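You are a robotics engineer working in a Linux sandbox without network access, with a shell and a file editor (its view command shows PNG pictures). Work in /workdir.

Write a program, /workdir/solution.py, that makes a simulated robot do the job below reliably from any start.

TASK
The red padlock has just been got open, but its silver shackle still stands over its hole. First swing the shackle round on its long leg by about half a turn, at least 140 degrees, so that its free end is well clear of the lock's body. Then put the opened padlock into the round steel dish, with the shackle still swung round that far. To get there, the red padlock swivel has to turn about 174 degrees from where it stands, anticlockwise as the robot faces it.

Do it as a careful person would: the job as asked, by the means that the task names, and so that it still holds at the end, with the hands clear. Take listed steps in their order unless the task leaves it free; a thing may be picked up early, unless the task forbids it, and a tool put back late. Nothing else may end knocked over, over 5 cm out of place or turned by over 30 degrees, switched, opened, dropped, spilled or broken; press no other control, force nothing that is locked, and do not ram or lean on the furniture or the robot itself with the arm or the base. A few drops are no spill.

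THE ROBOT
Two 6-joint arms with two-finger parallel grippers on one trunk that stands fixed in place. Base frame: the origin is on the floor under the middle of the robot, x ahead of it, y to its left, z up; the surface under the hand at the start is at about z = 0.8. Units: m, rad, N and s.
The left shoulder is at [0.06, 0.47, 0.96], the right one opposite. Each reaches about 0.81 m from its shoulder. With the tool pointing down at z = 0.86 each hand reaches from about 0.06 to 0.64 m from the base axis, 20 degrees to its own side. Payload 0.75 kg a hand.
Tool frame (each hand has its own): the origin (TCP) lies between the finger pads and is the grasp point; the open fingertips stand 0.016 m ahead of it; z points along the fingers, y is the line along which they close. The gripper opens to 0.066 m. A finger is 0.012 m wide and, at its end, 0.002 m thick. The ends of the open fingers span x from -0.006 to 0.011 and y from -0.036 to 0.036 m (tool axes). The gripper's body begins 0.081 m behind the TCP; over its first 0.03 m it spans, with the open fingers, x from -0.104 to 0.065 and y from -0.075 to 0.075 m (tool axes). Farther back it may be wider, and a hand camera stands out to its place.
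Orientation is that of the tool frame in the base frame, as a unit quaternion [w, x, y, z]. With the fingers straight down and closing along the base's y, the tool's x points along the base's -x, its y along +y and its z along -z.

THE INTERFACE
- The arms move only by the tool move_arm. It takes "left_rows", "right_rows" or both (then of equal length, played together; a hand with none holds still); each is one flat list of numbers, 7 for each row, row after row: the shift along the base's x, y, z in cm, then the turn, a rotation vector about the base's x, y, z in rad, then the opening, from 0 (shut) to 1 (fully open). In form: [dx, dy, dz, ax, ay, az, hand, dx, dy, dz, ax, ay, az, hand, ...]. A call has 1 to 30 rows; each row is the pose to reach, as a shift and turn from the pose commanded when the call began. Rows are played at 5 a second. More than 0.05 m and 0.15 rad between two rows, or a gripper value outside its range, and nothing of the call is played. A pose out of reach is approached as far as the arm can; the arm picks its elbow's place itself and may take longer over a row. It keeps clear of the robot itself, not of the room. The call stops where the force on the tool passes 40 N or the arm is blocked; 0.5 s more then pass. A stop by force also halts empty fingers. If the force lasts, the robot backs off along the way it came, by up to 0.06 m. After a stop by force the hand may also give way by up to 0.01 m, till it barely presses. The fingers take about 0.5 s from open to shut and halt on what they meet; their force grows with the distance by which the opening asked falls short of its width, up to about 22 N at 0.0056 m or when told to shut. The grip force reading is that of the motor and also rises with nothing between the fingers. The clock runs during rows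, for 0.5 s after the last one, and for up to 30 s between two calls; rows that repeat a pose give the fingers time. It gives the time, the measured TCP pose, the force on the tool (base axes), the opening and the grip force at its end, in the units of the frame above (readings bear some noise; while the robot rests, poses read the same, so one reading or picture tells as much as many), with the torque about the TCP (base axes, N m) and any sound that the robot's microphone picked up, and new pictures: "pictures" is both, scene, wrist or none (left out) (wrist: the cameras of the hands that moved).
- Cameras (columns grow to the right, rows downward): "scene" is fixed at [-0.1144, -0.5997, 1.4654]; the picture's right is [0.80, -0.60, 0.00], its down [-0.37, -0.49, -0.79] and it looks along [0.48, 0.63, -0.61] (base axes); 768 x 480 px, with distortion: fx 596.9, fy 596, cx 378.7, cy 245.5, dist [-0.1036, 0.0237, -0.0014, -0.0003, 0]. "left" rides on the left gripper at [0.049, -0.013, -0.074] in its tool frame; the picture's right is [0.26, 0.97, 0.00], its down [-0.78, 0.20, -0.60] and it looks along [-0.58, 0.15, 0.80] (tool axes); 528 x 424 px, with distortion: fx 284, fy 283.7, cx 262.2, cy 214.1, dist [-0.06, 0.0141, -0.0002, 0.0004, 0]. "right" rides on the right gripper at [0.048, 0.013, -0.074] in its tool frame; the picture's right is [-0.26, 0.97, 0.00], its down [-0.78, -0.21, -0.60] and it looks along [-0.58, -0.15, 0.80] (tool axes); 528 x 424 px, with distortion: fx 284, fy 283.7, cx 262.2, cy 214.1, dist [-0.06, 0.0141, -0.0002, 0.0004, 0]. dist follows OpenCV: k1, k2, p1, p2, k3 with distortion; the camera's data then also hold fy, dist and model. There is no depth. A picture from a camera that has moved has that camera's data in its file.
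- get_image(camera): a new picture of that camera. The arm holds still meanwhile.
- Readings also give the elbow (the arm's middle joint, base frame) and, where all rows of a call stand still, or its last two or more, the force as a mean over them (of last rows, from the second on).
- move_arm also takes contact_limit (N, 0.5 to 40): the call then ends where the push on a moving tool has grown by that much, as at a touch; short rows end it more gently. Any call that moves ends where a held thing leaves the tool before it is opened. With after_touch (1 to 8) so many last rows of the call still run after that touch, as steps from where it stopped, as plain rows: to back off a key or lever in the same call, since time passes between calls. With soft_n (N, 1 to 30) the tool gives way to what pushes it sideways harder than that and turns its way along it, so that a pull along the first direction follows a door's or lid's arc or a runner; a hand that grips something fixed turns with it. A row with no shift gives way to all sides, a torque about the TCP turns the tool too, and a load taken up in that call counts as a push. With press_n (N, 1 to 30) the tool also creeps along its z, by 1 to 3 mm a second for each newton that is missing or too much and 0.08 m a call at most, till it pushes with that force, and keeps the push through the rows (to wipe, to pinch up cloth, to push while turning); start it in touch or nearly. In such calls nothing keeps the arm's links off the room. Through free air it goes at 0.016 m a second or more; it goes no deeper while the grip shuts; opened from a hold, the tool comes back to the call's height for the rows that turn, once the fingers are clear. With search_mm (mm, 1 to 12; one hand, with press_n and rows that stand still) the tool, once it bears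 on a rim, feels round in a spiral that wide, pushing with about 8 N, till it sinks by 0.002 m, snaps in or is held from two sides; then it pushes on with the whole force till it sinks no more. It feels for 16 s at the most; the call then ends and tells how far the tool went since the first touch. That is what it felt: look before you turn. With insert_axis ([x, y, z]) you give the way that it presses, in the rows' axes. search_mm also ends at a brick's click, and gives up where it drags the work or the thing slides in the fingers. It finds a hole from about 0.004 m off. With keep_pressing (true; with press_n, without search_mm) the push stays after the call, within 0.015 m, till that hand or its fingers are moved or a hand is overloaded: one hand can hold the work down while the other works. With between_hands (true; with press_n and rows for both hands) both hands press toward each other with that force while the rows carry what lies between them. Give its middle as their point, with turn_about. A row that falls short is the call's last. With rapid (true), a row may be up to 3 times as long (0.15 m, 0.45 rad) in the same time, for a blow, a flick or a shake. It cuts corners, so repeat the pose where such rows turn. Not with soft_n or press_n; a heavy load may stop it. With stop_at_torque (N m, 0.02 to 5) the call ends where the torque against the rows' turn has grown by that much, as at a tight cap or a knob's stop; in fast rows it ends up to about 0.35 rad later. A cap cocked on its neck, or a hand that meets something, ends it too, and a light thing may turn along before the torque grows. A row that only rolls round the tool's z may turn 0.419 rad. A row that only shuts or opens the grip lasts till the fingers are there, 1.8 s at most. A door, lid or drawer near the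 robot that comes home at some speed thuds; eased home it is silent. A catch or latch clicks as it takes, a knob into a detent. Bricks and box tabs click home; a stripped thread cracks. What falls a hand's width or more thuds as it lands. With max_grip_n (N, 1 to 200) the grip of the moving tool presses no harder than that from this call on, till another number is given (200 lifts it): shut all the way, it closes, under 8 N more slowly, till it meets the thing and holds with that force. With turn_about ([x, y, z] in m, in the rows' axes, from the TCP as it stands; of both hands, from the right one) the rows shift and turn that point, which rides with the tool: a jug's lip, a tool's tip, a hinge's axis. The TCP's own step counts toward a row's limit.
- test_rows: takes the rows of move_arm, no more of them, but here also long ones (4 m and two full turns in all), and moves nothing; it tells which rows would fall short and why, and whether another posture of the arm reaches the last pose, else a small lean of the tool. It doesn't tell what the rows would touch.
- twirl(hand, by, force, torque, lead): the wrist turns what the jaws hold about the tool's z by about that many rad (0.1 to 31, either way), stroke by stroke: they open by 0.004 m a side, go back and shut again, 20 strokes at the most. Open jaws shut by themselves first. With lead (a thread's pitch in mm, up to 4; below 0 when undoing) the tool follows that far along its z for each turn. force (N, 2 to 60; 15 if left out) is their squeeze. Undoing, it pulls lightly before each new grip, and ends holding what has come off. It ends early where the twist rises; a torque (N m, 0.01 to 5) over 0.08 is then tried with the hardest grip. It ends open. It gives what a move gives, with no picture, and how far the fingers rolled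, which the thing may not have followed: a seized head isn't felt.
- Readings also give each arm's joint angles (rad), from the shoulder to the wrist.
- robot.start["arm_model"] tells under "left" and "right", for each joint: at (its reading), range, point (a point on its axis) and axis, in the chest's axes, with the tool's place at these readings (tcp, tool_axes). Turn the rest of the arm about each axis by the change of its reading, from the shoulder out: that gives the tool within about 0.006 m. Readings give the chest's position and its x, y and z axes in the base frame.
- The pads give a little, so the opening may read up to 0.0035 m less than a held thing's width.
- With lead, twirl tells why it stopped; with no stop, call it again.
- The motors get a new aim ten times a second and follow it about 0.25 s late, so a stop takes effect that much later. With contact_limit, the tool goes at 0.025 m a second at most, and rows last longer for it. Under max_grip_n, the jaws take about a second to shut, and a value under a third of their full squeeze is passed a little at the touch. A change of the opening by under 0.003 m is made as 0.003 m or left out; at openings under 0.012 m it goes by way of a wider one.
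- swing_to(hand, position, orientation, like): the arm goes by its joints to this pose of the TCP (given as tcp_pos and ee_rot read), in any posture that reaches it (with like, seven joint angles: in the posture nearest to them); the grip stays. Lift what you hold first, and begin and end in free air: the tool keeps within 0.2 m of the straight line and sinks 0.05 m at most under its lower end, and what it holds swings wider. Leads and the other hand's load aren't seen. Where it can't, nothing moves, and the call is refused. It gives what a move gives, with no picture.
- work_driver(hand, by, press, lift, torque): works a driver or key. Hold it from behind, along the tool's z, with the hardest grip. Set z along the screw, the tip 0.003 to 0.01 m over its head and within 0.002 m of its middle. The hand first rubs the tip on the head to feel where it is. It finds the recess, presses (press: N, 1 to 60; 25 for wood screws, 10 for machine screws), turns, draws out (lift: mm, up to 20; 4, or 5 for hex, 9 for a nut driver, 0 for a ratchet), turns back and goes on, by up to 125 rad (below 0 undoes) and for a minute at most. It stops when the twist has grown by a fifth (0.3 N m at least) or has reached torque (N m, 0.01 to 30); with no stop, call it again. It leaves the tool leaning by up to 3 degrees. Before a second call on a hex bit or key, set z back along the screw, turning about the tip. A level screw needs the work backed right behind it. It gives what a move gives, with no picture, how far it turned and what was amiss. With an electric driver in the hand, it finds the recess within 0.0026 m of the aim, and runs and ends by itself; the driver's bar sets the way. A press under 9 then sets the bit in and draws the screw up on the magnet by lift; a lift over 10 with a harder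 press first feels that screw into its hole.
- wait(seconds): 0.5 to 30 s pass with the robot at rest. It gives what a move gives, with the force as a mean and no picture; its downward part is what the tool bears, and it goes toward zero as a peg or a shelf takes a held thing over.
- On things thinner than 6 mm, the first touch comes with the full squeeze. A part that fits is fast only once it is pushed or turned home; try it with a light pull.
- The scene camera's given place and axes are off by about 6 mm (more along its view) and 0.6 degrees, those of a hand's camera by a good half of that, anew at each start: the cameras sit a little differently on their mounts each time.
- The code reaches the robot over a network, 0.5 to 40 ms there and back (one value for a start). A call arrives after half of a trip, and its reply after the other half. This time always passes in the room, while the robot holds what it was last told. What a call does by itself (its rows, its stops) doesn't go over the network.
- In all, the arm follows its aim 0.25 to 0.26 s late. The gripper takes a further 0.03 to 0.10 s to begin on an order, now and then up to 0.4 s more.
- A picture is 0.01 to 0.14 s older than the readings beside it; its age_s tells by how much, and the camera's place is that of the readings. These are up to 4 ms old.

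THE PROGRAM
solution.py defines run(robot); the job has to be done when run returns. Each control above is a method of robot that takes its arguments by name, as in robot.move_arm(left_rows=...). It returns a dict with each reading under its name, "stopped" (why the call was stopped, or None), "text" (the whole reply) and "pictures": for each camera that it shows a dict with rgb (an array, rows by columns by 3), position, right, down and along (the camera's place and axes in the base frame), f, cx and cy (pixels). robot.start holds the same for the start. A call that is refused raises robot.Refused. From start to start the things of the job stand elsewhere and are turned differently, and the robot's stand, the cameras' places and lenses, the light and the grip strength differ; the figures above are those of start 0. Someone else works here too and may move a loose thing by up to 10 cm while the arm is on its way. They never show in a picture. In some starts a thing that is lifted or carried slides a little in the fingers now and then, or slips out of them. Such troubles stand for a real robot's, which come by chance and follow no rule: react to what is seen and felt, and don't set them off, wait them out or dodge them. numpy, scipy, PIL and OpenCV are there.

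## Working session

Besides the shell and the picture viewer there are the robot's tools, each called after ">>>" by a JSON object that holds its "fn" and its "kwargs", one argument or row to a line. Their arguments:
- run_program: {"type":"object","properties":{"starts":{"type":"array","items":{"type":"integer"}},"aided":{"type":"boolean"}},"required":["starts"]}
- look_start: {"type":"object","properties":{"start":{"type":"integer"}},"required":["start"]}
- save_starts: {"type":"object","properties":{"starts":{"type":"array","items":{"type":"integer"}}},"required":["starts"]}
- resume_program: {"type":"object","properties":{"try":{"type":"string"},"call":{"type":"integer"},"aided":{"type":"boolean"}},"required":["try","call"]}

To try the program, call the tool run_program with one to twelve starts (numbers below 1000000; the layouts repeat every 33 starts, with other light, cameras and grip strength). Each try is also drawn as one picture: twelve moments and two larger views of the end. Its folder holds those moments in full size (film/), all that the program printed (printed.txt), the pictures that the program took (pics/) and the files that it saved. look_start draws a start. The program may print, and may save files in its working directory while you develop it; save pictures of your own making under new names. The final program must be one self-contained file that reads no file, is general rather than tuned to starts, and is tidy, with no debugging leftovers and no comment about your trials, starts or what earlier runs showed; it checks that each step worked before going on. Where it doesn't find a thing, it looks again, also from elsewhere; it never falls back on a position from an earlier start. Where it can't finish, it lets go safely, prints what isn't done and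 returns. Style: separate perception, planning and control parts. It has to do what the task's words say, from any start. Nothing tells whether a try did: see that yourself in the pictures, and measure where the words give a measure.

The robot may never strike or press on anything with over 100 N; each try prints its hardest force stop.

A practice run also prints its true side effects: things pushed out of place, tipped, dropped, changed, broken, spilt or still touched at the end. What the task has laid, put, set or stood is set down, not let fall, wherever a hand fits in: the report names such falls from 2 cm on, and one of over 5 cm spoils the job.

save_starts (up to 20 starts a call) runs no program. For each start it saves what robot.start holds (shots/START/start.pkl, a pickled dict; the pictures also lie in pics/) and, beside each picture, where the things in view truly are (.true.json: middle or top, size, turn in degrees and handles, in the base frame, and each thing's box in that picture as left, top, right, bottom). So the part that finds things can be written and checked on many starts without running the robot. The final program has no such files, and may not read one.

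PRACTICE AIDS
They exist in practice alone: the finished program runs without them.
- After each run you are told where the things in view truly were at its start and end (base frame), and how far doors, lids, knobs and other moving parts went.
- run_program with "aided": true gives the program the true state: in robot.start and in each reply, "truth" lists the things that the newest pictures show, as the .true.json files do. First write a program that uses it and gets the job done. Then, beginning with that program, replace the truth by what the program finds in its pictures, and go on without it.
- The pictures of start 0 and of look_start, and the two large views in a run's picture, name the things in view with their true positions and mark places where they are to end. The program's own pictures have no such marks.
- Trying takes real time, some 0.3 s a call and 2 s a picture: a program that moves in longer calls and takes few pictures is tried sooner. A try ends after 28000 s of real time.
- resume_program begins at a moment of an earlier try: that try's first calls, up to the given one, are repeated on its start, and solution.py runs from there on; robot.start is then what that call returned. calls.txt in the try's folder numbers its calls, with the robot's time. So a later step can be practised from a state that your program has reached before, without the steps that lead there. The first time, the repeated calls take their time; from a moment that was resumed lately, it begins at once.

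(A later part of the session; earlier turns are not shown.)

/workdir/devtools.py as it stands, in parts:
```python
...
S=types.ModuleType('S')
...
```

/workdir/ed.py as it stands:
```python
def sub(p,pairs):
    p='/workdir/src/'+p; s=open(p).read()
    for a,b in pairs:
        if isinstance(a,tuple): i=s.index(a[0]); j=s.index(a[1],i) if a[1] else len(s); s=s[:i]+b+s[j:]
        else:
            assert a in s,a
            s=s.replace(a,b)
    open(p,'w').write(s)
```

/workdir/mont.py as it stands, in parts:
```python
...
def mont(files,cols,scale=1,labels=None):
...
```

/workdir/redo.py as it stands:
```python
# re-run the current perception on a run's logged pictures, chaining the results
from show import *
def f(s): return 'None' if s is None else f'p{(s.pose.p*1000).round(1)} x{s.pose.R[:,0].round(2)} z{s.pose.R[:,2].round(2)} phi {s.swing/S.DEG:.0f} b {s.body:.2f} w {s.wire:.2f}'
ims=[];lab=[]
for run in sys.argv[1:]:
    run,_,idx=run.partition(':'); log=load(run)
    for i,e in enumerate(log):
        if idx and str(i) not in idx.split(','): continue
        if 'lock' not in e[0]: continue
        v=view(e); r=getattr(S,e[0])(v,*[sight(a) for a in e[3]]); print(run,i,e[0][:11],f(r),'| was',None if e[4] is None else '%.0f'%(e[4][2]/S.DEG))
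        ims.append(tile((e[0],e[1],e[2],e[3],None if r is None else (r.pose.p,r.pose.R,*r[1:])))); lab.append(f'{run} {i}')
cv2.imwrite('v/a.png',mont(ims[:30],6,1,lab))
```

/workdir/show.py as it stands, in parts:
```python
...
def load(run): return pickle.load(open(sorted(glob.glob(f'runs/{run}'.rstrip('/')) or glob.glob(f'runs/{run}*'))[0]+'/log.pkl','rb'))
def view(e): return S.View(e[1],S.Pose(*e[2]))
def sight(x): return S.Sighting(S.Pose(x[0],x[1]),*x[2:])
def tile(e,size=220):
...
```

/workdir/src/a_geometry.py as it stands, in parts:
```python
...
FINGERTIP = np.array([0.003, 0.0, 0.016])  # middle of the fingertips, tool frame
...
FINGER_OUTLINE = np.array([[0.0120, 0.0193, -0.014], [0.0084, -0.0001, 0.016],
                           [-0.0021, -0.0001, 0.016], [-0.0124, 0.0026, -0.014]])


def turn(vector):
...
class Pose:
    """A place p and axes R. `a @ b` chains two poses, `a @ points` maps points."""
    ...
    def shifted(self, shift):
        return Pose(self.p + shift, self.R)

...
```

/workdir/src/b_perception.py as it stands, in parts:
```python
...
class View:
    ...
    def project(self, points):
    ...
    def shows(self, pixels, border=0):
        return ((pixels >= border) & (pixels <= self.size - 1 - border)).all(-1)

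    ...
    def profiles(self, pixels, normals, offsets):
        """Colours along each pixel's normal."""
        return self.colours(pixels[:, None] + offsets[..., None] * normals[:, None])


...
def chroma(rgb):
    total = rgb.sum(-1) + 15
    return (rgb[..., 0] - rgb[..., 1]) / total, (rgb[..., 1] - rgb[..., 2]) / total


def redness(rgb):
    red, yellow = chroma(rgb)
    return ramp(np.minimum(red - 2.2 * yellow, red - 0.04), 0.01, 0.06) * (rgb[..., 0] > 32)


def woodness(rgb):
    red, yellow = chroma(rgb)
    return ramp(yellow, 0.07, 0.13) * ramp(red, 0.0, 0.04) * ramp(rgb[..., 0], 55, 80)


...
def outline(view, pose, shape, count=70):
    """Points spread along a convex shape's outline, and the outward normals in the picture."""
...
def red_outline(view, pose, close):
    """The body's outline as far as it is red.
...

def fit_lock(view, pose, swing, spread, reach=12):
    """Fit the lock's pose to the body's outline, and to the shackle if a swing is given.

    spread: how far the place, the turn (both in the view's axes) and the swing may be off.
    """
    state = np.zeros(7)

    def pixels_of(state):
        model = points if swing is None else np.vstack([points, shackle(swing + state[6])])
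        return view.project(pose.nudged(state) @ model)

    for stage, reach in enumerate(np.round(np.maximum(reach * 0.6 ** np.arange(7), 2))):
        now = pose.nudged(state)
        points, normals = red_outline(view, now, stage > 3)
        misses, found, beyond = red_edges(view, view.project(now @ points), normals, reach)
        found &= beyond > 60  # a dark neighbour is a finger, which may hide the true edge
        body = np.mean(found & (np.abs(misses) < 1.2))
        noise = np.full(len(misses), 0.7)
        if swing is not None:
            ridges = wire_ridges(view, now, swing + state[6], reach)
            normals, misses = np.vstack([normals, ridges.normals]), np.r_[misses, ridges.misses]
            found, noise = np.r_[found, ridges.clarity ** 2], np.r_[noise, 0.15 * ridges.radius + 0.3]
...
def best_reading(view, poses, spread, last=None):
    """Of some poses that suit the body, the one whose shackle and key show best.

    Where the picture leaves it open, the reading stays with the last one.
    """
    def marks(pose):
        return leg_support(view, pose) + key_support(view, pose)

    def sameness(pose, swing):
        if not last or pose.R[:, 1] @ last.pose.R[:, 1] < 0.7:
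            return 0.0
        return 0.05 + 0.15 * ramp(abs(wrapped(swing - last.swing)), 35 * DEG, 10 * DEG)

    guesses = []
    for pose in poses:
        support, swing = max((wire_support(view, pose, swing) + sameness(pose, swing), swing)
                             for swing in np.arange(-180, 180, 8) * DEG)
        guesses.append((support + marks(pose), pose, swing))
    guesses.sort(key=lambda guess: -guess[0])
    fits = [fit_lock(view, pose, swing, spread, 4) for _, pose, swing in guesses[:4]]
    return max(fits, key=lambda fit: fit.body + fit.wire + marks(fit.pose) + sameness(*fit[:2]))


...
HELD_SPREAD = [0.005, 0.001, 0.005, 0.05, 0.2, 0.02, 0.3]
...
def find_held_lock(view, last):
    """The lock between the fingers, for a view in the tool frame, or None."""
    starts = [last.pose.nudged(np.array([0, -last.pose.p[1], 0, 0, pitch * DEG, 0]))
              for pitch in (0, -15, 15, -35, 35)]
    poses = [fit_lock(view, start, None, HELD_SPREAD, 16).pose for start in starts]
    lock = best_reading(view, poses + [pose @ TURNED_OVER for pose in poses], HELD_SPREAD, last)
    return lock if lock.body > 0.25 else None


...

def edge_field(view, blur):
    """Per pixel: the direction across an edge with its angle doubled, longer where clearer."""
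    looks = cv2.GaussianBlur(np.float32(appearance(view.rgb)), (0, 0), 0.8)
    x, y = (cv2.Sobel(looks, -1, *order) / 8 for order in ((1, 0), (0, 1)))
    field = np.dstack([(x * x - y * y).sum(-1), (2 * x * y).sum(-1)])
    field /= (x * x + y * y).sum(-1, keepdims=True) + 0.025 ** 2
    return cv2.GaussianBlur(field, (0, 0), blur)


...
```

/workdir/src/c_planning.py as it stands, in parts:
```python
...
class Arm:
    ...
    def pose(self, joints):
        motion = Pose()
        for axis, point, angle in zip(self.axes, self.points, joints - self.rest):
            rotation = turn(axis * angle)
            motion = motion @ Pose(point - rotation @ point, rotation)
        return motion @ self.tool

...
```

```bash
cd /workdir; cat runs/012_start2/trace.txt | cut -c1-150 | head -130
```

```text
   [0] find_dish: [ 0.3696 -0.081   0.814 ] (0.0s)
   [1] red_places: [array([0.4268, 0.0921, 0.8075])] (0.0s)
   [2] plan_look: cost 0.4 left None p[408.9  92.1 926. ] x[-0.98  0.   -0.17] z[ 0.17 -0.   -0.98] (0.0s)
3 park/travel right n10 p[ 298. -364. 1074.] err[-1.6 -3.8  4.4][ 0.5  0.  -0.1] F[10.  5.  4.] gap 0.0659 
6 find_lock/travel left n7 p[410.  94. 919.] err[ 1.3  1.7 -6.6][ 0.4  0.2 -0.2] F[-11.  13.  -1.] gap 0.0659 
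   [2] find_lying_lock: p[447.3 105.1 807.8] x[-1.    0.04 -0.05] z[-0.05 -0.03  1.  ] phi 0 b 0.73 w 1.02 (0.2s)
   grasp cost 4.2 left 0.064 p[-0.4  0.  10.2] x[ 0.97  0.   -0.26] z[-0.26  0.   -0.97]
8 pick/travel left n4 p[416. 107. 895.] err[-3.4  3.8 -9. ][0.9 0.9 0. ] F[ 13. -15.  -2.] gap 0.0659 
   [3] follow_lying_lock: p[446.2 102.2 807.4] x[-1.    0.04 -0.03] z[-0.04 -0.06  1.  ] phi 3 b 0.71 w 1.01 (0.1s)
9 advance/pick left n2 p[430. 101. 863.] err[-2.6  1.4  2. ][-0.2 -0.1 -0.2] F[-10.  12.   2.] gap 0.0659 
   [4] follow_lying_lock: p[445.1 100.2 807.2] x[-1.    0.04 -0.02] z[-0.02 -0.05  1.  ] phi -4 b 0.77 w 1.00 (0.1s)
10 advance/pick left n2 p[438.  99. 839.] err[-1.4 -0.1  0.4][ 0.1  0.1 -0. ] F[-10.  12.   3.] gap 0.0659 
   [5] follow_lying_lock: p[444.4  99.5 806.6] x[-1.    0.05 -0.02] z[-0.02 -0.05  1.  ] phi -7 b 0.80 w 1.00 (0.1s)
11 pick/settle left n1 p[438.  98. 835.] err[-0.8 -0.3 -1.2][0.1 0.2 0.3] F[-10.  12.   4.] gap 0.0659 
13 advance/pick left n3 p[444.  97. 818.] err[-0.  -2.1  3.1][-0.1 -0.1 -0.2] F[-14.  14.   8.] gap 0.0659 
   [6] follow_lying_lock: p[443.5  98.4 806.8] x[-1.    0.05  0.  ] z[-0.   -0.05  1.  ] phi -9 b 0.76 w 0.98 (0.1s)
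16 pick/lift left n3 p[449.  94. 837.] err[ 1.4 -2.8 -1. ][-0.5  0.   0. ] F[ -0.  -0. -10.] gap 0.0368 
   [7] find_held_lock: p[ 5.3  0.4 10.3] x[ 0.96 -0.01 -0.27] z[-0.27 -0.   -0.96] phi -6 b 0.64 w 0.98 (0.2s)
   [8] plan_station: cost 1.2 None None p[415.4 109.1 857.2] x[-0.01 -0.91  0.41] z[ 0.   -0.41 -0.91] (0.0s)
21 swing/travel left n15 p[414. 111. 860.] err[-1.8  2.   3. ][ 1.6 -0.1  0.1] F[ 15. -12.  -6.] gap 0.0368 
   [8] find_held_lock: p[5.5 0.3 9.9] x[ 0.96 -0.01 -0.29] z[-0.29 -0.   -0.96] phi -9 b 0.76 w 0.99 (0.2s)
26 push/travel right n16 p[397.   2. 925.] err[-3.9  2.7 -9.4][-0.9  2.3  0.7] F[-10. -11.   3.] gap 0.0 
27 swing/push right n2 p[400.  29. 909.] err[-1.  -1.5 -0.3][ 0.3 -0.1 -0.1] F[-10. -11.   3.] gap 0.0 
   [9] find_end_face: p[421.3 105.4 857. ] x[ 0.01 -0.77  0.63] z[0.   0.63 0.77] (0.2s)
28 push/settle right n2 p[413.  35. 889.] err[-4.8 -0.1 -2.1][-0.2  0.1  0.6] F[-12. -10.   3.] gap 0.0 
29 push/settle right n1 p[417.  36. 892.] err[-0.5  0.7  1. ][-0.2  0.3  0.1] F[-12. -11.   2.] gap 0.0 
31 push/settle right n4 p[419.  57. 876.] err[1.5 2.1 1.3][ 0.3 -0.1 -0.1] F[-2. -4.  4.] gap 0.0 
   lateral [-0.4  8.   3.6]
34 swing/push right n11 p[430.  64. 885.] err[-1.1 -1.6 -1.5][-0.2  0.3  0.1] F[-13. -15.   2.] gap 0.0 
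37 swing/push right n11 p[427.  80. 902.] err[ 0.1  2.2 -0.2][0.1 0.2 0.2] F[12. 12. -1.] gap 0.0 
40 swing/push right n11 p[416.  74. 894.] err[  9.7  -9.3 -14.5][-1.2  0.2 -1.1] F[23. 17. -7.] gap 0.0 
42 swing/push right n10 p[405.  71. 900.] err[14.8 -5.4 -0.8][ 0.3 -0.4 -1.4] F[26. 18. -8.] gap 0.0 
44 swing/push right n6 p[384.  50. 934.] err[-10.    6.3   0.8][0.2 0.2 0.9] F[12. 15. -5.] gap 0.0 
   [11] find_held_lock: p[4.5 0.3 9.9] x[ 0.9   0.03 -0.44] z[-0.44  0.03 -0.9 ] phi 172 b 0.37 w 0.81 (0.3s)
49 park/travel right n15 p[ 296. -360. 1079.] err[-3.6  0.1  8.7][ 1.7 -2.2  0.2] F[ 6.  3. -2.] gap 0.0 
   [12] find_dish: [ 0.3697 -0.081   0.814 ] (0.0s)
   [13] plan_placing: cost 0.7 None None p[360.8 -89.8 832.7] x[-0.35  0.82 -0.44] z[ 0.21 -0.39 -0.9 ] (0.0s)
57 lay_in_dish/travel left n30 p[358. -90. 862.] err[ -2.8   0.3 -14.2][ 0.2  1.5 -1.5] F[ 3. -3.  4.] gap 0.0371 
   [13] find_held_lock: p[-0.5  3.6 17.7] x[ 0.92  0.02 -0.39] z[-0.39  0.08 -0.92] phi 169 b 0.36 w 0.38 (0.3s)
   [14] find_dish: None (0.0s)
Looking again, as the dish is not where it was.
   [15] plan_relay: cost 2.2 None None p[451.2  51.6 823.2] x[-0.64  0.66 -0.39] z[ 0.34 -0.22 -0.92] (0.4s)
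61 lay_aside/travel left n13 p[456.  57. 850.] err[4.6 5.4 1.7][ 0.2 -0.2 -0.2] F[ 2. -2.  5.] gap 0.0371 
62 lay_down/settle left n1 p[453.  50. 852.] err[ 2.  -1.1  2.2][-0.2 -0.4  0.3] F[-12.  14.   0.] gap 0.0371 
63 lay_down/settle left n1 p[446.  49. 848.] err[-5.  -2.3 -1.8][-0.5  1.5  0.3] F[ 3. -3.  4.] gap 0.0371 
64 lay_down/settle left n2 p[449.  51. 849.] err[-1.9 -0.4 -1.3][ 0.3  0.4 -0.2] F[ 7. -8. -6.] gap 0.0371 
65 lay_aside/lay_down left n2 p[452.  51. 834.] err[ 0.4 -0.4 -1.4][-0.3  0.  -0.3] F[ 2. -2.  5.] gap 0.0371 
66 lay_aside/lay_down left n2 p[451.  53. 817.] err[-0.5  1.  -1.2][0.1 0.1 0. ] F[-1.  2.  4.] gap 0.0371 
70 lay_aside/lay_down left n9 p[431.  62. 882.] err[ 0.2 -2.7  3.7][-0.4  0.1 -0.1] F[ 11. -13.  -5.] gap 0.0502 
   [15] follow_lying_lock: p[451.5  59.3 804.2] x[-0.67  0.74 -0.07] z[-0.04  0.05  1.  ] phi 156 b 0.66 w 1.04 (0.1s)
   [16] find_dish: [ 0.3697 -0.0807  0.814 ] (0.0s)
   [17] red_places: [array([0.438 , 0.0525, 0.8075])] (0.0s)
   [18] plan_look: cost 0.4 left None p[397.5  93.  912.7] x[-0.61  0.61 -0.5 ] z[ 0.35 -0.35 -0.87] (0.0s)
73 find_lock/travel left n5 p[397.  92. 918.] err[-0.4 -1.1  5.2][-0.3 -0.2 -0.2] F[ 11. -13.  -1.] gap 0.0643 
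   [18] find_lying_lock: p[449.9  57.9 802.2] x[-0.69  0.73  0.04] z[ 0.01 -0.05  1.  ] phi 172 b 0.87 w 0.93 (0.2s)
   grasp cost 1.7 left 0.064 p[ 1.4  0.  10.1] x[ 0.91  0.   -0.42] z[-0.42  0.   -0.91]
75 pick/travel left n4 p[422.  84. 892.] err[-1.6  1.9 -3.7][0.3 0.  0.6] F[-11.  11.  -0.] gap 0.0643 
   [19] follow_lying_lock: p[450.2  59.5 803.2] x[-0.7   0.71  0.06] z[ 0.02 -0.07  1.  ] phi 173 b 0.80 w 0.95 (0.1s)
76 advance/pick left n3 p[439.  70. 856.] err[ 2.3 -1.1  0.6][-0.2 -0.5  0.1] F[-10.  10.   2.] gap 0.0643 
   [20] follow_lying_lock: p[449.1  57.7 803.3] x[-0.69  0.72  0.02] z[-0.02 -0.05  1.  ] phi 168 b 0.70 w 0.97 (0.1s)
77 advance/pick left n2 p[439.  66. 828.] err[-2.5  2.5 -5.6][0.8 0.5 0. ] F[ 2. -1.  6.] gap 0.0643 
   [21] follow_lying_lock: p[448.3  55.  803.1] x[-0.7   0.72  0.03] z[-0.01 -0.04  1.  ] phi 167 b 0.79 w 0.89 (0.1s)
78 pick/settle left n1 p[441.  60. 833.] err[-0.5 -0.8  1.3][-0.4  0.2 -0.2] F[-11.  12.   2.] gap 0.0643 
80 advance/pick left n3 p[448.  54. 816.] err[ 0.3 -1.8  5. ][-0.6 -0.3  0.3] F[-12.  12.   7.] gap 0.064 
   [22] follow_lying_lock: p[448.3  54.9 803.6] x[-0.69  0.72  0.03] z[-0.   -0.04  1.  ] phi 169 b 0.61 w 0.93 (0.1s)
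83 pick/lift left n3 p[451.  54. 838.] err[ 0.9 -0.7  1.6][ 0.3 -0.2 -0.6] F[ 4. -2.  1.] gap 0.0 stopped in row 4 (left hand): the held thing left th
Looking again, as the lock slipped out of the fingers.
86 let_go left n10 p[437.  70. 918.] err[ 4.3 -0.8  5.7][ 0.5 -1.3  0.4] F[ 11. -12.  -3.] gap 0.0 
   [23] find_dish: [ 0.3697 -0.0807  0.814 ] (0.0s)
   [24] red_places: [array([0.4372, 0.051 , 0.8075])] (0.0s)
   [25] plan_look: cost 0.4 left None p[396.6  91.6 912.7] x[-0.61  0.61 -0.5 ] z[ 0.35 -0.35 -0.87] (0.0s)
89 find_lock/travel left n5 p[398.  90. 916.] err[ 1.8 -1.4  3.2][-0.3  0.3  1.1] F[ 12. -11.  -3.] gap 0.064 
   [25] find_lying_lock: p[449.2  56.7 801.9] x[-0.62  0.78 -0.02] z[-0.02  0.01  1.  ] phi 168 b 0.67 w 0.97 (0.2s)
   grasp cost 1.7 left 0.064 p[ 1.4  0.  10.1] x[ 0.91  0.   -0.42] z[-0.42  0.   -0.91]
91 pick/travel left n5 p[424.  85. 898.] err[ 1.7 -4.1  5.1][-0.7 -0.4 -0.5] F[-11.  10.  -1.] gap 0.064 
   [26] follow_lying_lock: p[446.9  57.9 800.9] x[-0.63  0.78 -0.02] z[-0.03 -0.    1.  ] phi 168 b 0.70 w 0.99 (0.1s)
92 advance/pick left n3 p[434.  76. 850.] err[ 1.7  1.9 -1.3][ 0.2 -0.4 -0.2] F[-10.  12.   2.] gap 0.064 
   [27] follow_lying_lock: p[446.4  54.1 801.4] x[-0.64  0.77  0.01] z[-0.02 -0.04  1.  ] phi 171 b 0.70 w 0.91 (0.1s)
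94 advance/pick left n2 p[439.  62. 832.] err[0.1 0.8 0.2][-0.  -0.2 -0.2] F[-10.  12.   2.] gap 0.064 
   [28] follow_lying_lock: p[447.   53.8 802.8] x[-0.65  0.76  0.03] z[-0.   -0.04  1.  ] phi 173 b 0.83 w 0.91 (0.1s)
95 pick/settle left n2 p[440.  60. 832.] err[-0.2 -0.4  0.2][ 0.3 -0.   0.1] F[-12.  12.   2.] gap 0.064 
96 advance/pick left n3 p[447.  54. 816.] err[ 0.9 -0.5  5. ][-0.5 -0.1  0.5] F[-14.  12.   8.] gap 0.064 
   [29] follow_lying_lock: p[446.9  53.4 802.9] x[-0.65  0.76  0.03] z[-0.01 -0.04  1.  ] phi 174 b 0.63 w 0.93 (0.1s)
97 advance/pick left n1 p[447.  54. 815.] err[ 0.7 -0.5  6.3][-0.3 -1.1 -0.5] F[10. -8. 12.] gap 0.064 
   [30] follow_lying_lock: p[447.2  53.1 803.1] x[-0.65  0.76  0.03] z[-0.01 -0.05  1.  ] phi 174 b 0.73 w 0.91 (0.1s)
101 pick/lift left n3 p[446.  53. 835.] err[-2.9 -3.9 -0.1][-0.2  0.3 -0.1] F[ 3. -3.  1.] gap 0.0 stopped in row 5 (left hand): the held thing left t
Looking again, as the lock slipped out of the fingers.
103 let_go left n10 p[426.  70. 905.] err[-2.8  0.1 -5. ][0.4 0.3 0.1] F[ 12. -12.  -3.] gap 0.0 
   [31] find_dish: [ 0.3698 -0.0808  0.814 ] (0.0s)
   [32] red_places: [array([0.4359, 0.0509, 0.8075])] (0.0s)
   [33] plan_look: cost 0.3 left None p[395.4  91.5 912.7] x[-0.61  0.61 -0.5 ] z[ 0.35 -0.35 -0.87] (0.0s)
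107 find_lock/travel left n4 p[395.  93. 918.] err[-0.4  1.8  5.5][ 0.2 -0.6  0.3] F[ 11. -12.  -2.] gap 0.064 
   [33] find_lying_lock: p[447.7  56.6 802.1] x[-0.62  0.79  0.01] z[-0.02 -0.03  1.  ] phi 173 b 0.73 w 0.95 (0.2s)
   grasp cost 1.7 left 0.064 p[ 1.4  0.  10.1] x[ 0.91  0.   -0.42] z[-0.42  0.   -0.91]
108 pick/travel left n4 p[420.  84. 894.] err[-1.5 -0.7  0.4][-0.3  0.5  0.1] F[-11.  11.  -1.] gap 0.064 
   [34] follow_lying_lock: p[447.   57.7 800.9] x[-0.6   0.79 -0.05] z[-0.05  0.03  1.  ] phi 165 b 0.70 w 1.00 (0.1s)
110 advance/pick left n3 p[434.  77. 847.] err[ 1.4  1.9 -3.9][0.4 0.4 0.1] F[-1.  0.  6.] gap 0.064 
   [35] follow_lying_lock: p[443.7  53.4 801.3] x[-0.63  0.78  0.04] z[ 0.   -0.05  1.  ] phi 174 b 0.84 w 0.88 (0.1s)
111 advance/pick left n2 p[439.  59. 834.] err[ 2.  -1.8  2.6][-0.3 -0.2 -0.3] F[-9. 12.  1.] gap 0.064 
   [36] follow_lying_lock: p[445.9  54.1 802.5] x[-0.63  0.77  0.04] z[-0.   -0.05  1.  ] phi 173 b 0.79 w 0.94 (0.1s)
112 pick/settle left n2 p[440.  62. 830.] err[ 0.1  1.6 -0.8][-0.1 -0.  -0.3] F[ 3. -2.  6.] gap 0.064 
114 advance/pick left n3 p[445.  55. 816.] err[-0.2  0.4  5.1][-0.6 -0.6  0.8] F[-13.  15.  10.] gap 0.0637 
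   [37] follow_lying_lock: p[445.8  52.6 802.5] x[-0.63  0.77  0.02] z[-0.02 -0.04  1.  ] phi 173 b 0.66 w 0.91 (0.1s)
114 advance/pick left n1 p[446.  52. 816.] err[ 1.5 -1.   6.9][-0.5 -0.2  0.4] F[-10.  11.  13.] gap 0.064 
   [38] follow_lying_lock: p[445.9  53.  802.8] x[-0.63  0.77  0.03] z[-0.01 -0.04  1.  ] phi 173 b 0.64 w 0.93 (0.1s)
117 pick/lift left n3 p[447.  51. 827.] err[-3.7 -1.4 -8. ][ 0.4  0.3 -0.2] F[  3.  -3. -10.] gap 0.0371 
   [39] find_held_lock: p[5.6 0.3 9.5] x[ 0.9  -0.01 -0.44] z[-0.44  0.04 -0.9 ] phi 175 b 0.56 w 0.92 (0.2s)
   [40] find_dish: [ 0.3697 -0.0808  0.814 ] (0.0s)
   [41] plan_placing: cost 0.7 None None p[361.  -90.6 832.9] x[-0.31  0.84 -0.44] z[ 0.2 -0.4 -0.9] (0.0s)
121 lay_in_dish/travel left n13 p[360. -87. 867.] err[ -0.5   3.9 -10.2][ 1.   0.8 -0.1] F[-10.  20.   0.] gap 0.0371 
   [41] find_held_lock: p[ 1.9  3.7 17.2] x[ 0.92  0.   -0.39] z[-0.38  0.13 -0.91] phi 174 b 0.33 w 0.54 (0.2s)
   [42] find_dish: [ 0.5155 -0.5172  0.814 ] (0.0s)
   [43] plan_placing: cost inf None None None (0.0s)
   [43] plan_relay: cost 1.7 None None p[322.7  42.7 823.4] x[-0.87 -0.31 -0.38] z[ 0.31  0.26 -0.91] (0.5s)
127 lay_aside/travel left n25 p[324.  41. 855.] err[ 1.1 -1.6  6.5][ 1.3 -1.4 -0.1] F[  7. -19.  -6.] gap 0.0371 
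128 lay_down/settle left n1 p[322.  44. 854.] err[-0.3  1.4 -0.5][ 0.8 -0.1 -0.1] F[  8. -21.  -4.] gap 0.0371 
129 lay_aside/lay_down left n3 p[322.  44. 830.] err[-0.8  1.3 -5.6][0.4 0.  0.1] F[-0.  1.  3.] gap 0.0371 
130 lay_aside/lay_down left n2 p[324.  43. 824.] err[1.2 0.7 5.3][-0.2 -0.1 -0. ] F[-4.  5.  9.] gap 0.0371 
134 lay_aside/lay_down left n8 p[307.  23. 883.] err[ 2.8 -3.4  4.9][-0.5 -0.6  0.2] F[ 1.  0. -8.] gap 0.0499 
   [43] follow_lying_lock: p[325.2  46.9 810.8] x[-0.92 -0.4  -0.05] z[-0.05  0.01  1.  ] phi 169 b 0.96 w 1.00 (0.1s)
   grasp cost 0.4 right 0.064 p[-0.4  0.  10.2] x[ 0.97  0.   -0.26] z[-0.26  0.   -0.97]
138 park/travel left n14 p[ 302.  355. 1078.] err[ 2.  -5.3  8.3][-1.9 -2.9  0.5] F[ 6. -5. -1.] gap 0.0499 
143 pick/travel right n15 p[277.  42. 896.] err[-22.2   2.8 -11.2][-0.8  0.   2.1] F[ -6. -18.  -1.] gap 0.064 
   [44] follow_lying_lock: p[314.1  42.5 802.3] x[-0.91 -0.41  0.01] z[-0.    0.03  1.  ] phi -179 b 0.90 w 1.00 (0.1s)
144 advance/pick right n3 p[302.  41. 857.] err[-1.5  1.1  0.6][ 0.9 -0.   0.6] F[ -8. -16.   2.] gap 0.064 
   [45] follow_lying_lock: p[315.1  43.1 804.4] x[-0.91 -0.41  0.03] z[0.02 0.02 1.  ] phi 173 b 0.83 w 0.86 (0.1s)
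146 advance/pick right n2 p[314.  42. 834.] err[ 2.6  0.1 -1.5][ 0.3 -0.   0.1] F[ -7. -17.   3.] gap 0.064 
   [46] follow_lying_lock: p[315.8  43.  804.6] x[-0.91 -0.41  0.03] z[0.02 0.01 1.  ] phi 167 b 0.84 w 0.58 (0.1s)
147 pick/settle right n1 p[310.  33. 823.] err[ -2.5  -7.9 -11.7][-1.7  0.7 -0.1] F[ 6. 16. -2.] gap 0.064 
148 pick/settle right n2 p[314.  45. 836.] err[1.8 3.6 1.3][ 0.5 -0.1 -0.4] F[-3. -5. -6.] gap 0.064 
```

```bash
cd /workdir; cat > t12.py <<'EOF'
from show import *
pat=sys.argv[1] if len(sys.argv)>1 else '012'
ims=[];lab=[]
for run in sorted(glob.glob(f'runs/{pat}_*')):
    log=load(run[5:]+'/'); lat=[l.split('lateral')[1].strip() for l in open(run+'/trace.txt') if 'lateral' in l]; k=0
    for i,e in enumerate(log):
        if e[0]=='tip':
            ims+= [tile(log[i-1],330),tile(e,330)]; lab+=[f'{run[5:]} {i-1}',lat[k]]; k+=1
cv2.imwrite('v/a.png',mont(ims[:16],4,1,lab)); print(len(ims))
EOF
python t12.py
```

```text
20
```

View /workdir/v/a.png

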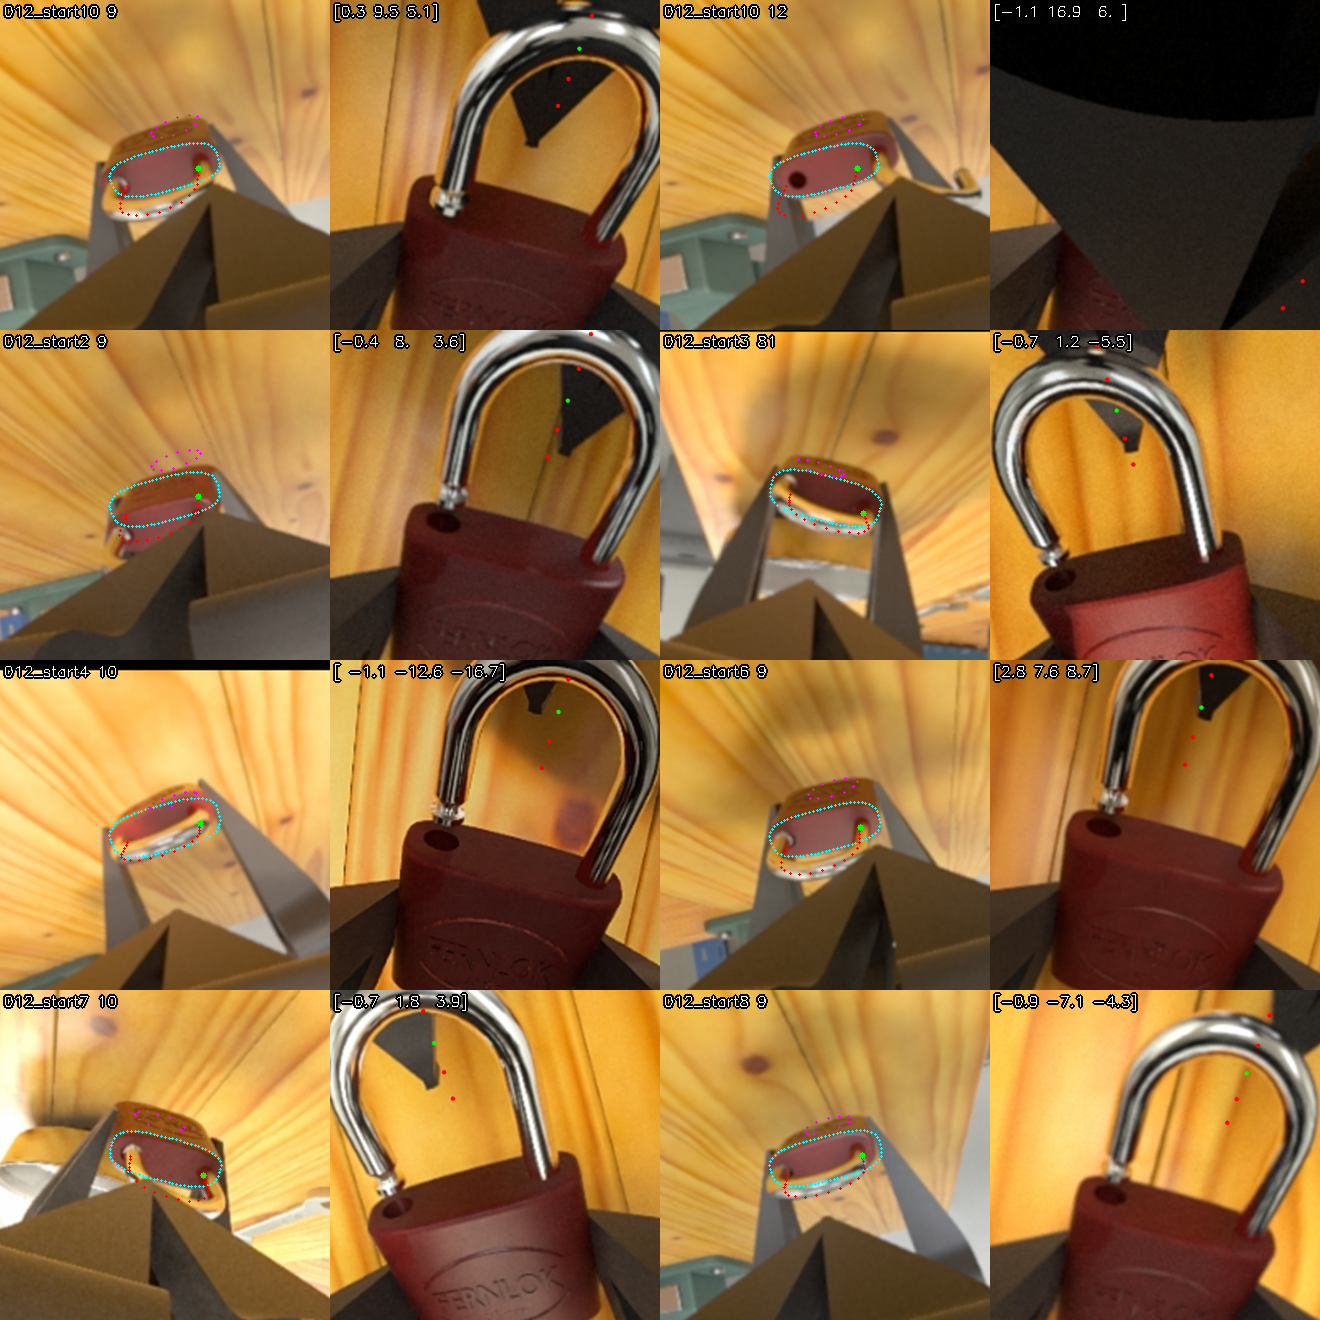

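```bash
cd /workdir; python show.py 012_start2 8 9 10 11 13 41; ls runs/012_start2/film runs/012_start2/pics | head -40; sed -n 22,40p runs/012_start2/calls.txt | cut -c1-200
```

```text
runs/012_start2/film:
00_0s.png
01_6s.png
02_26s.png
03_49s.png
04_68s.png
05_76s.png
06_86s.png
07_103s.png
08_110s.png
09_134s.png
10_153s.png
11_172s.png

runs/012_start2/pics:
000_left.json
000_left.png
000_right.json
000_right.png
000_scene.json
000_scene.png
001_scene.json
001_scene.png
002_scene.json
002_scene.png
007_left.json
007_left.png
009_left.json
009_left.png
011_left.json
011_left.png
013_left.json
013_left.png
017_left.json
017_left.png
020_left.json
020_left.png
024_left.json
024_left.png
028_right.json
22 26.0 s move_arm
23 27.2 s move_arm
24 27.2 s get_image
25 28.5 s move_arm
26 29.4 s move_arm
27 30.9 s move_arm
28 30.9 s get_image
29 33.8 s move_arm
30 36.8 s move_arm
31 39.7 s move_arm
32 42.4 s move_arm
33 44.3 s move_arm
34 44.3 s get_image
35 49.3 s move_arm
36 49.3 s get_image
37 55.9 s move_arm
38 56.8 s move_arm
39 56.8 s get_image
40 60.9 s move_arm
```

View /workdir/v/a.png

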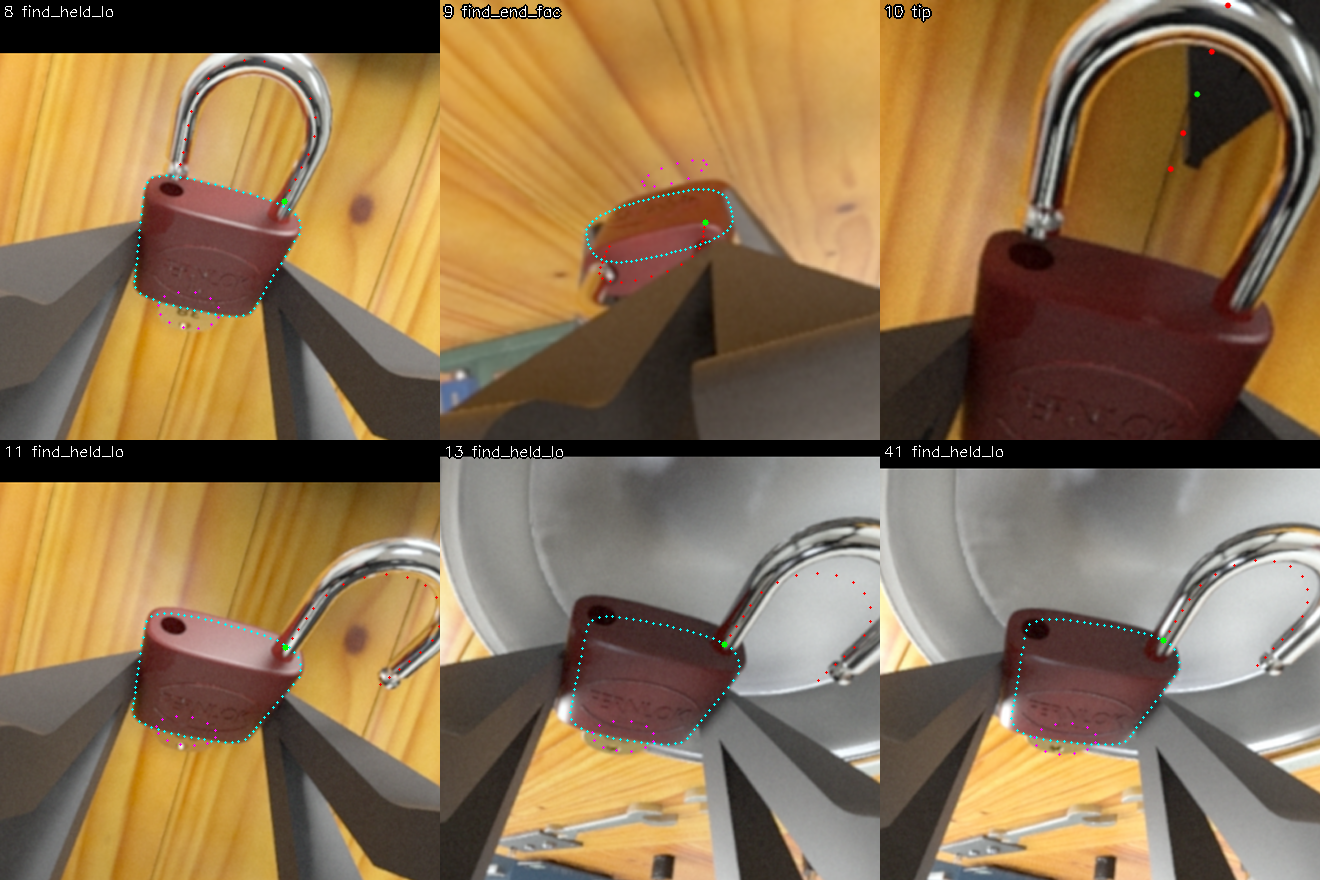

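```bash
cd /workdir; cat > t13.py <<'EOF'
from show import *
ims=[];lab=[]
for a in sys.argv[1:]:
    run,i=a.split(':'); e=load(run)[int(i)]; v=view(e); r=e[4]; c=v.project(np.array(r[0])).astype(int); x0,y0=max(c[0]-110,0),max(c[1]-110,0)
    rgb=v.rgb[y0:y0+220,x0:x0+220]; red,yel=S.chroma(rgb)
    ims+=[np.uint8(255*(rgb[...,::-1]/255)**.7),cv2.cvtColor(np.uint8(255*S.redness(rgb)),cv2.COLOR_GRAY2BGR),cv2.applyColorMap(np.uint8(np.clip(red/.3,0,1)*255),cv2.COLORMAP_JET),cv2.applyColorMap(np.uint8(np.clip(yel/.3+.5,0,1)*255),cv2.COLORMAP_JET)]; lab+=[a,'redness','red 0...3','yel -.15...15']
cv2.imwrite('v/a.png',mont([cv2.resize(i,(330,330)) for i in ims],4,1,lab))
EOF
python t13.py 012_start2:11 012_start2:13 011_start14:23 011_start1:14
```

```text
(no output)
```

View /workdir/v/a.png

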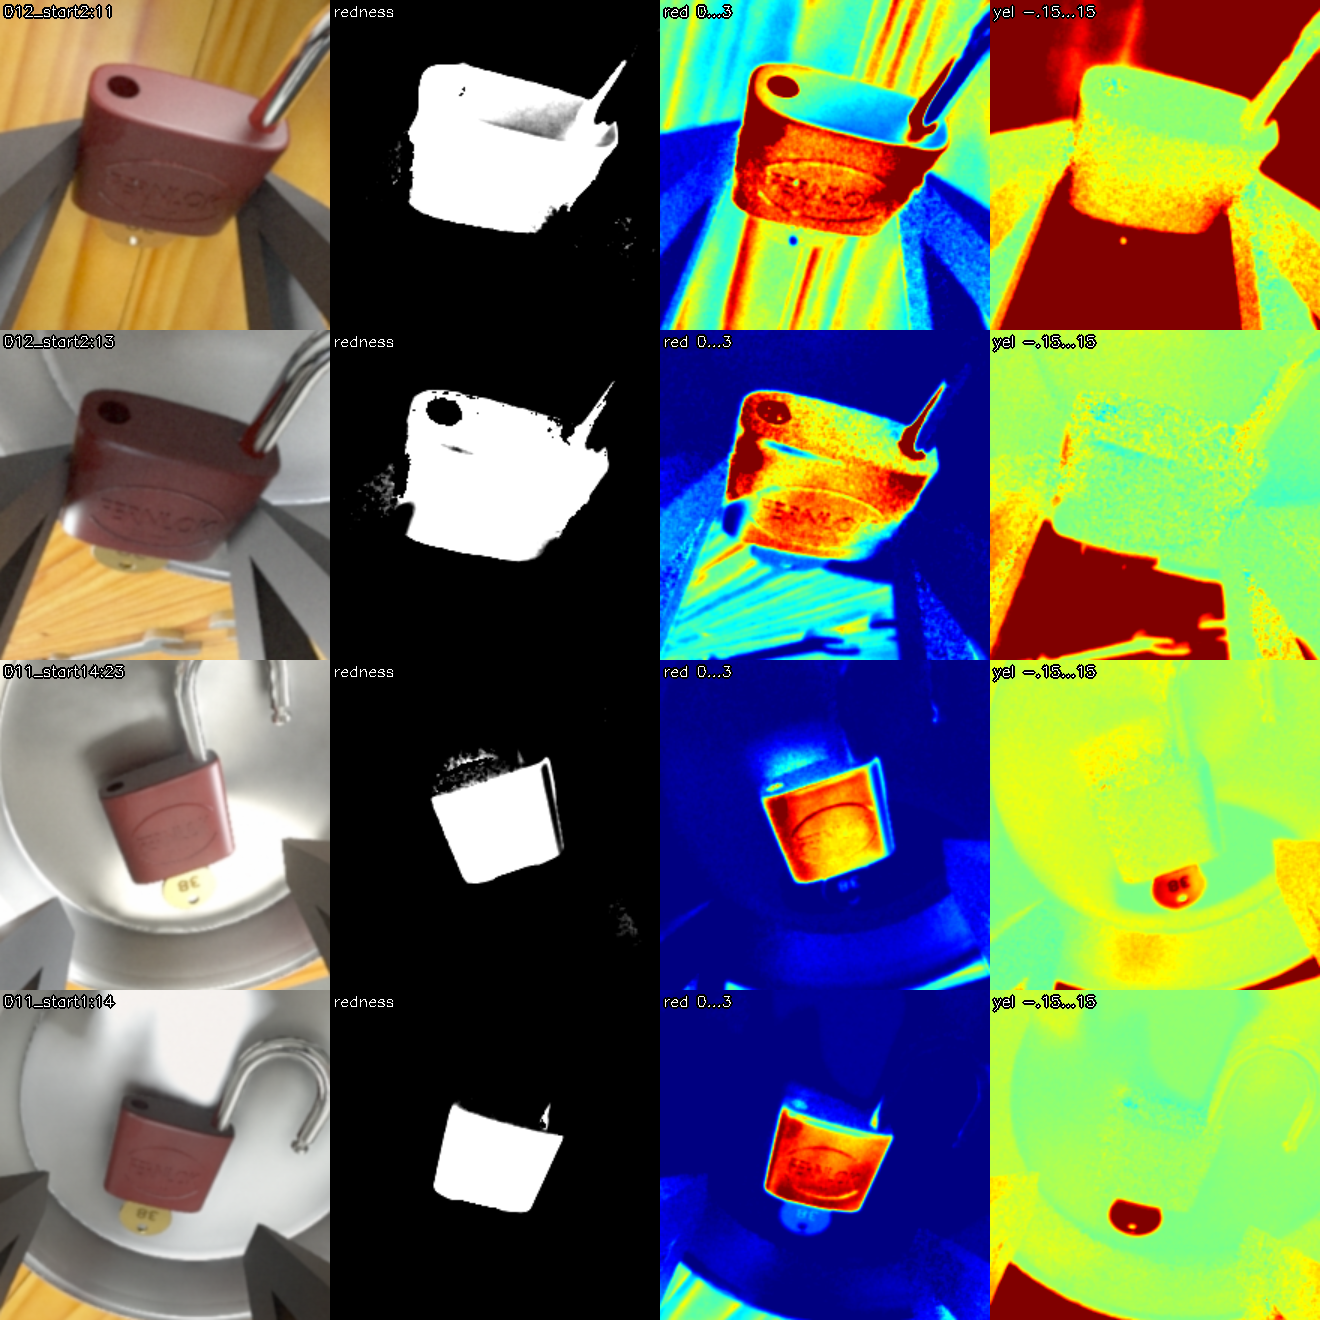

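```bash
cd /workdir; python - <<'EOF'
from ed import sub
sub('b_perception.py',[("def fit_lock(view, pose, swing, spread, reach=12):","def fit_lock(view, pose, swing, spread, reach=12, close=False):"),
("red_outline(view, now, stage > 3)","red_outline(view, now, close or stage > 3)"),
("fit_lock(view, pose, swing, spread, 4) for","fit_lock(view, pose, swing, spread, 4, True) for"),
("poses = [fit_lock(view, start, None, HELD_SPREAD, 16).pose for start in starts]","""fits = [fit_lock(view, start, None, HELD_SPREAD, 16, close)
            for start in starts for close in (True, False)]
    poses = [fit.pose for fit in sorted(fits, key=lambda fit: -fit.body)[:6]]"""),
("def edge_field(view, blur):",'''def find_fingertips(before, view, tool, ray):
    """How far shut fingers that have come into view are off their pose, or None.

    The shift is sought along a ray, and a little to each side.
    """
    points, normals = outline(view, tool, SHUT_FINGERS, 120)
    front = points[:, 2] > FINGERTIP[2] - 0.02

    def contrast(shift):
        pixels = view.project(tool @ points[front] + shift)
        was, now = (woodness(each.profiles(pixels, normals[front], np.array([-3, 3])))
                    for each in (before, view))
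        return np.mean(was[:, 0] * (1 - now[:, 0]) * now[:, 1] * view.shows(pixels, 3))

    shift = max((along * ray + across * tool.R[:, 1] for along in np.arange(-24, 25) / 1000
                 for across in np.arange(-7, 7.1, 0.5) / 1000), key=contrast)
    return shift if contrast(shift) > 0.2 else None


def edge_field(view, blur):''')])
sub('a_geometry.py',[("""[-0.0124, 0.0026, -0.014]])
""","""[-0.0124, 0.0026, -0.014]])
SHUT_FINGERS = np.vstack([(FINGER_OUTLINE + [0, 0.001, 0]) * [1, side, 1] for side in (-1, 1)])
""")])
EOF
cat > t14.py <<'EOF'
from show import *
pat=sys.argv[1] if len(sys.argv)>1 else '012'
ims=[];lab=[]
for run in sorted(glob.glob(f'runs/{pat}_*')):
    log=load(run[5:]+'/')
    for i,e in enumerate(log):
        if e[0]=='tip':
            b=[x for x in log[:i] if x[0]=='find_held_lock'][-1]; v=view(e); bv=view(b); T=S.Pose(*e[4]); L=sight(e[3][0])
            ef=log[i-1]; ray=S.Pose(*ef[4]).R.T@(ef[4][0]-ef[2][0]); ray=L.pose.R@ray/np.linalg.norm(ray)
            t=time.time(); sh=S.find_fingertips(bv,v,T,ray); print(run,i,None if sh is None else (L.pose.R.T@sh*1000).round(1),round(time.time()-t,2))
            im=cv2.resize(e[1]['rgb'][...,::-1],None,fx=3,fy=3,interpolation=cv2.INTER_CUBIC)
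            for s,col in((0*ray,(0,0,255)),(sh,(0,255,0))):
                if s is None: continue
                P,_=S.outline(v,T.shifted(s),S.SHUT_FINGERS,120)
                for u in v.project(T.shifted(s)@P): cv2.circle(im,tuple(int(np.clip(t,-9,3000)) for t in 3*u+1),2,col,-1)
            c=int(3*v.project(L.pose.p)[0]); ims.append(cv2.resize(im[:500,max(c-250,0):max(c-250,0)+500],(330,330),interpolation=cv2.INTER_AREA)); lab.append(f'{run[5:]} {i}')
cv2.imwrite('v/a.png',mont(ims[:16],4,1,lab))
EOF
python redo.py 012_start2:7,8,11,13,39,41 012_start8:7,8,11,18,20 011_start14:23 011_start1:14; python t14.py
```

```text
012_start2 7 find_held_l p[ 5.3  0.4 10.3] x[ 0.96 -0.01 -0.27] z[-0.27 -0.   -0.96] phi -5 b 0.64 w 0.98 | was -6
012_start2 8 find_held_l p[5.5 0.3 9.9] x[ 0.96 -0.01 -0.29] z[-0.29 -0.   -0.96] phi -8 b 0.76 w 0.99 | was -9
012_start2 11 find_held_l p[5.9 0.2 8.9] x[ 0.92  0.04 -0.4 ] z[-0.4   0.03 -0.92] phi 170 b 0.64 w 0.96 | was 172
012_start2 13 find_held_l p[5.8 0.3 9.3] x[ 0.92  0.04 -0.39] z[-0.39  0.04 -0.92] phi 177 b 0.66 w 0.72 | was 169
012_start2 39 find_held_l p[5.6 0.4 9.4] x[ 0.9  -0.02 -0.44] z[-0.44  0.04 -0.9 ] phi 175 b 0.53 w 0.92 | was 175
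012_start2 41 find_held_l p[ 5.7  0.1 10.2] x[ 0.89 -0.01 -0.45] z[-0.45  0.07 -0.89] phi -175 b 0.70 w 0.78 | was 174
012_start8 7 find_held_l p[ 3.9  0.5 11.2] x[ 0.96  0.01 -0.28] z[-0.28 -0.01 -0.96] phi -11 b 0.66 w 0.97 | was -11
012_start8 8 find_held_l p[ 4.1  0.4 10.9] x[ 0.96  0.   -0.28] z[-0.28 -0.01 -0.96] phi -12 b 0.77 w 0.97 | was -13
012_start8 11 find_held_l p[ 4.2  0.4 10.8] x[ 0.96  0.   -0.29] z[-0.29 -0.02 -0.96] phi 162 b 0.79 w 0.97 | was 162
012_start8 18 find_held_l p[ 3.4 -0.3 10.5] x[ 0.96  0.   -0.28] z[-0.28  0.02 -0.96] phi 162 b 0.76 w 0.81 | was 162
012_start8 20 find_held_l p[ 3.7 -0.3 10.1] x[ 0.96  0.   -0.27] z[-0.27  0.01 -0.96] phi 157 b 0.63 w 0.56 | was 168
011_start14 23 follow_lyin p[ 366.1 -130.8  812.9] x[ 1.    0.   -0.04] z[0.04 0.01 1.  ] phi 176 b 0.71 w 0.35 | was 176
011_start1 14 follow_lyin p[ 274.  -106.2  825.5] x[-0.35  0.93 -0.1 ] z[0.   0.1  0.99] phi 154 b 0.70 w 0.48 | was 153
runs/012_start10 10 [-12.9   3.4   4.6] 0.16
runs/012_start10 13 None 0.17
runs/012_start2 10 [-5.6 -1.8  1.8] 0.22
runs/012_start3 82 [-3.9 -1.5  0.9] 0.22
runs/012_start4 11 None 0.18
runs/012_start6 10 [ 0.9 -1.2 -0.3] 0.18
runs/012_start7 11 [-2.8  2.6  0.9] 0.19
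runs/012_start8 10 [ 3.8 -5.9 -1.1] 0.17
runs/012_start9 10 [ 2.8  3.  -0.9] 0.19
runs/012_start9 13 [ 1.9  0.1 -0.6] 0.19
```

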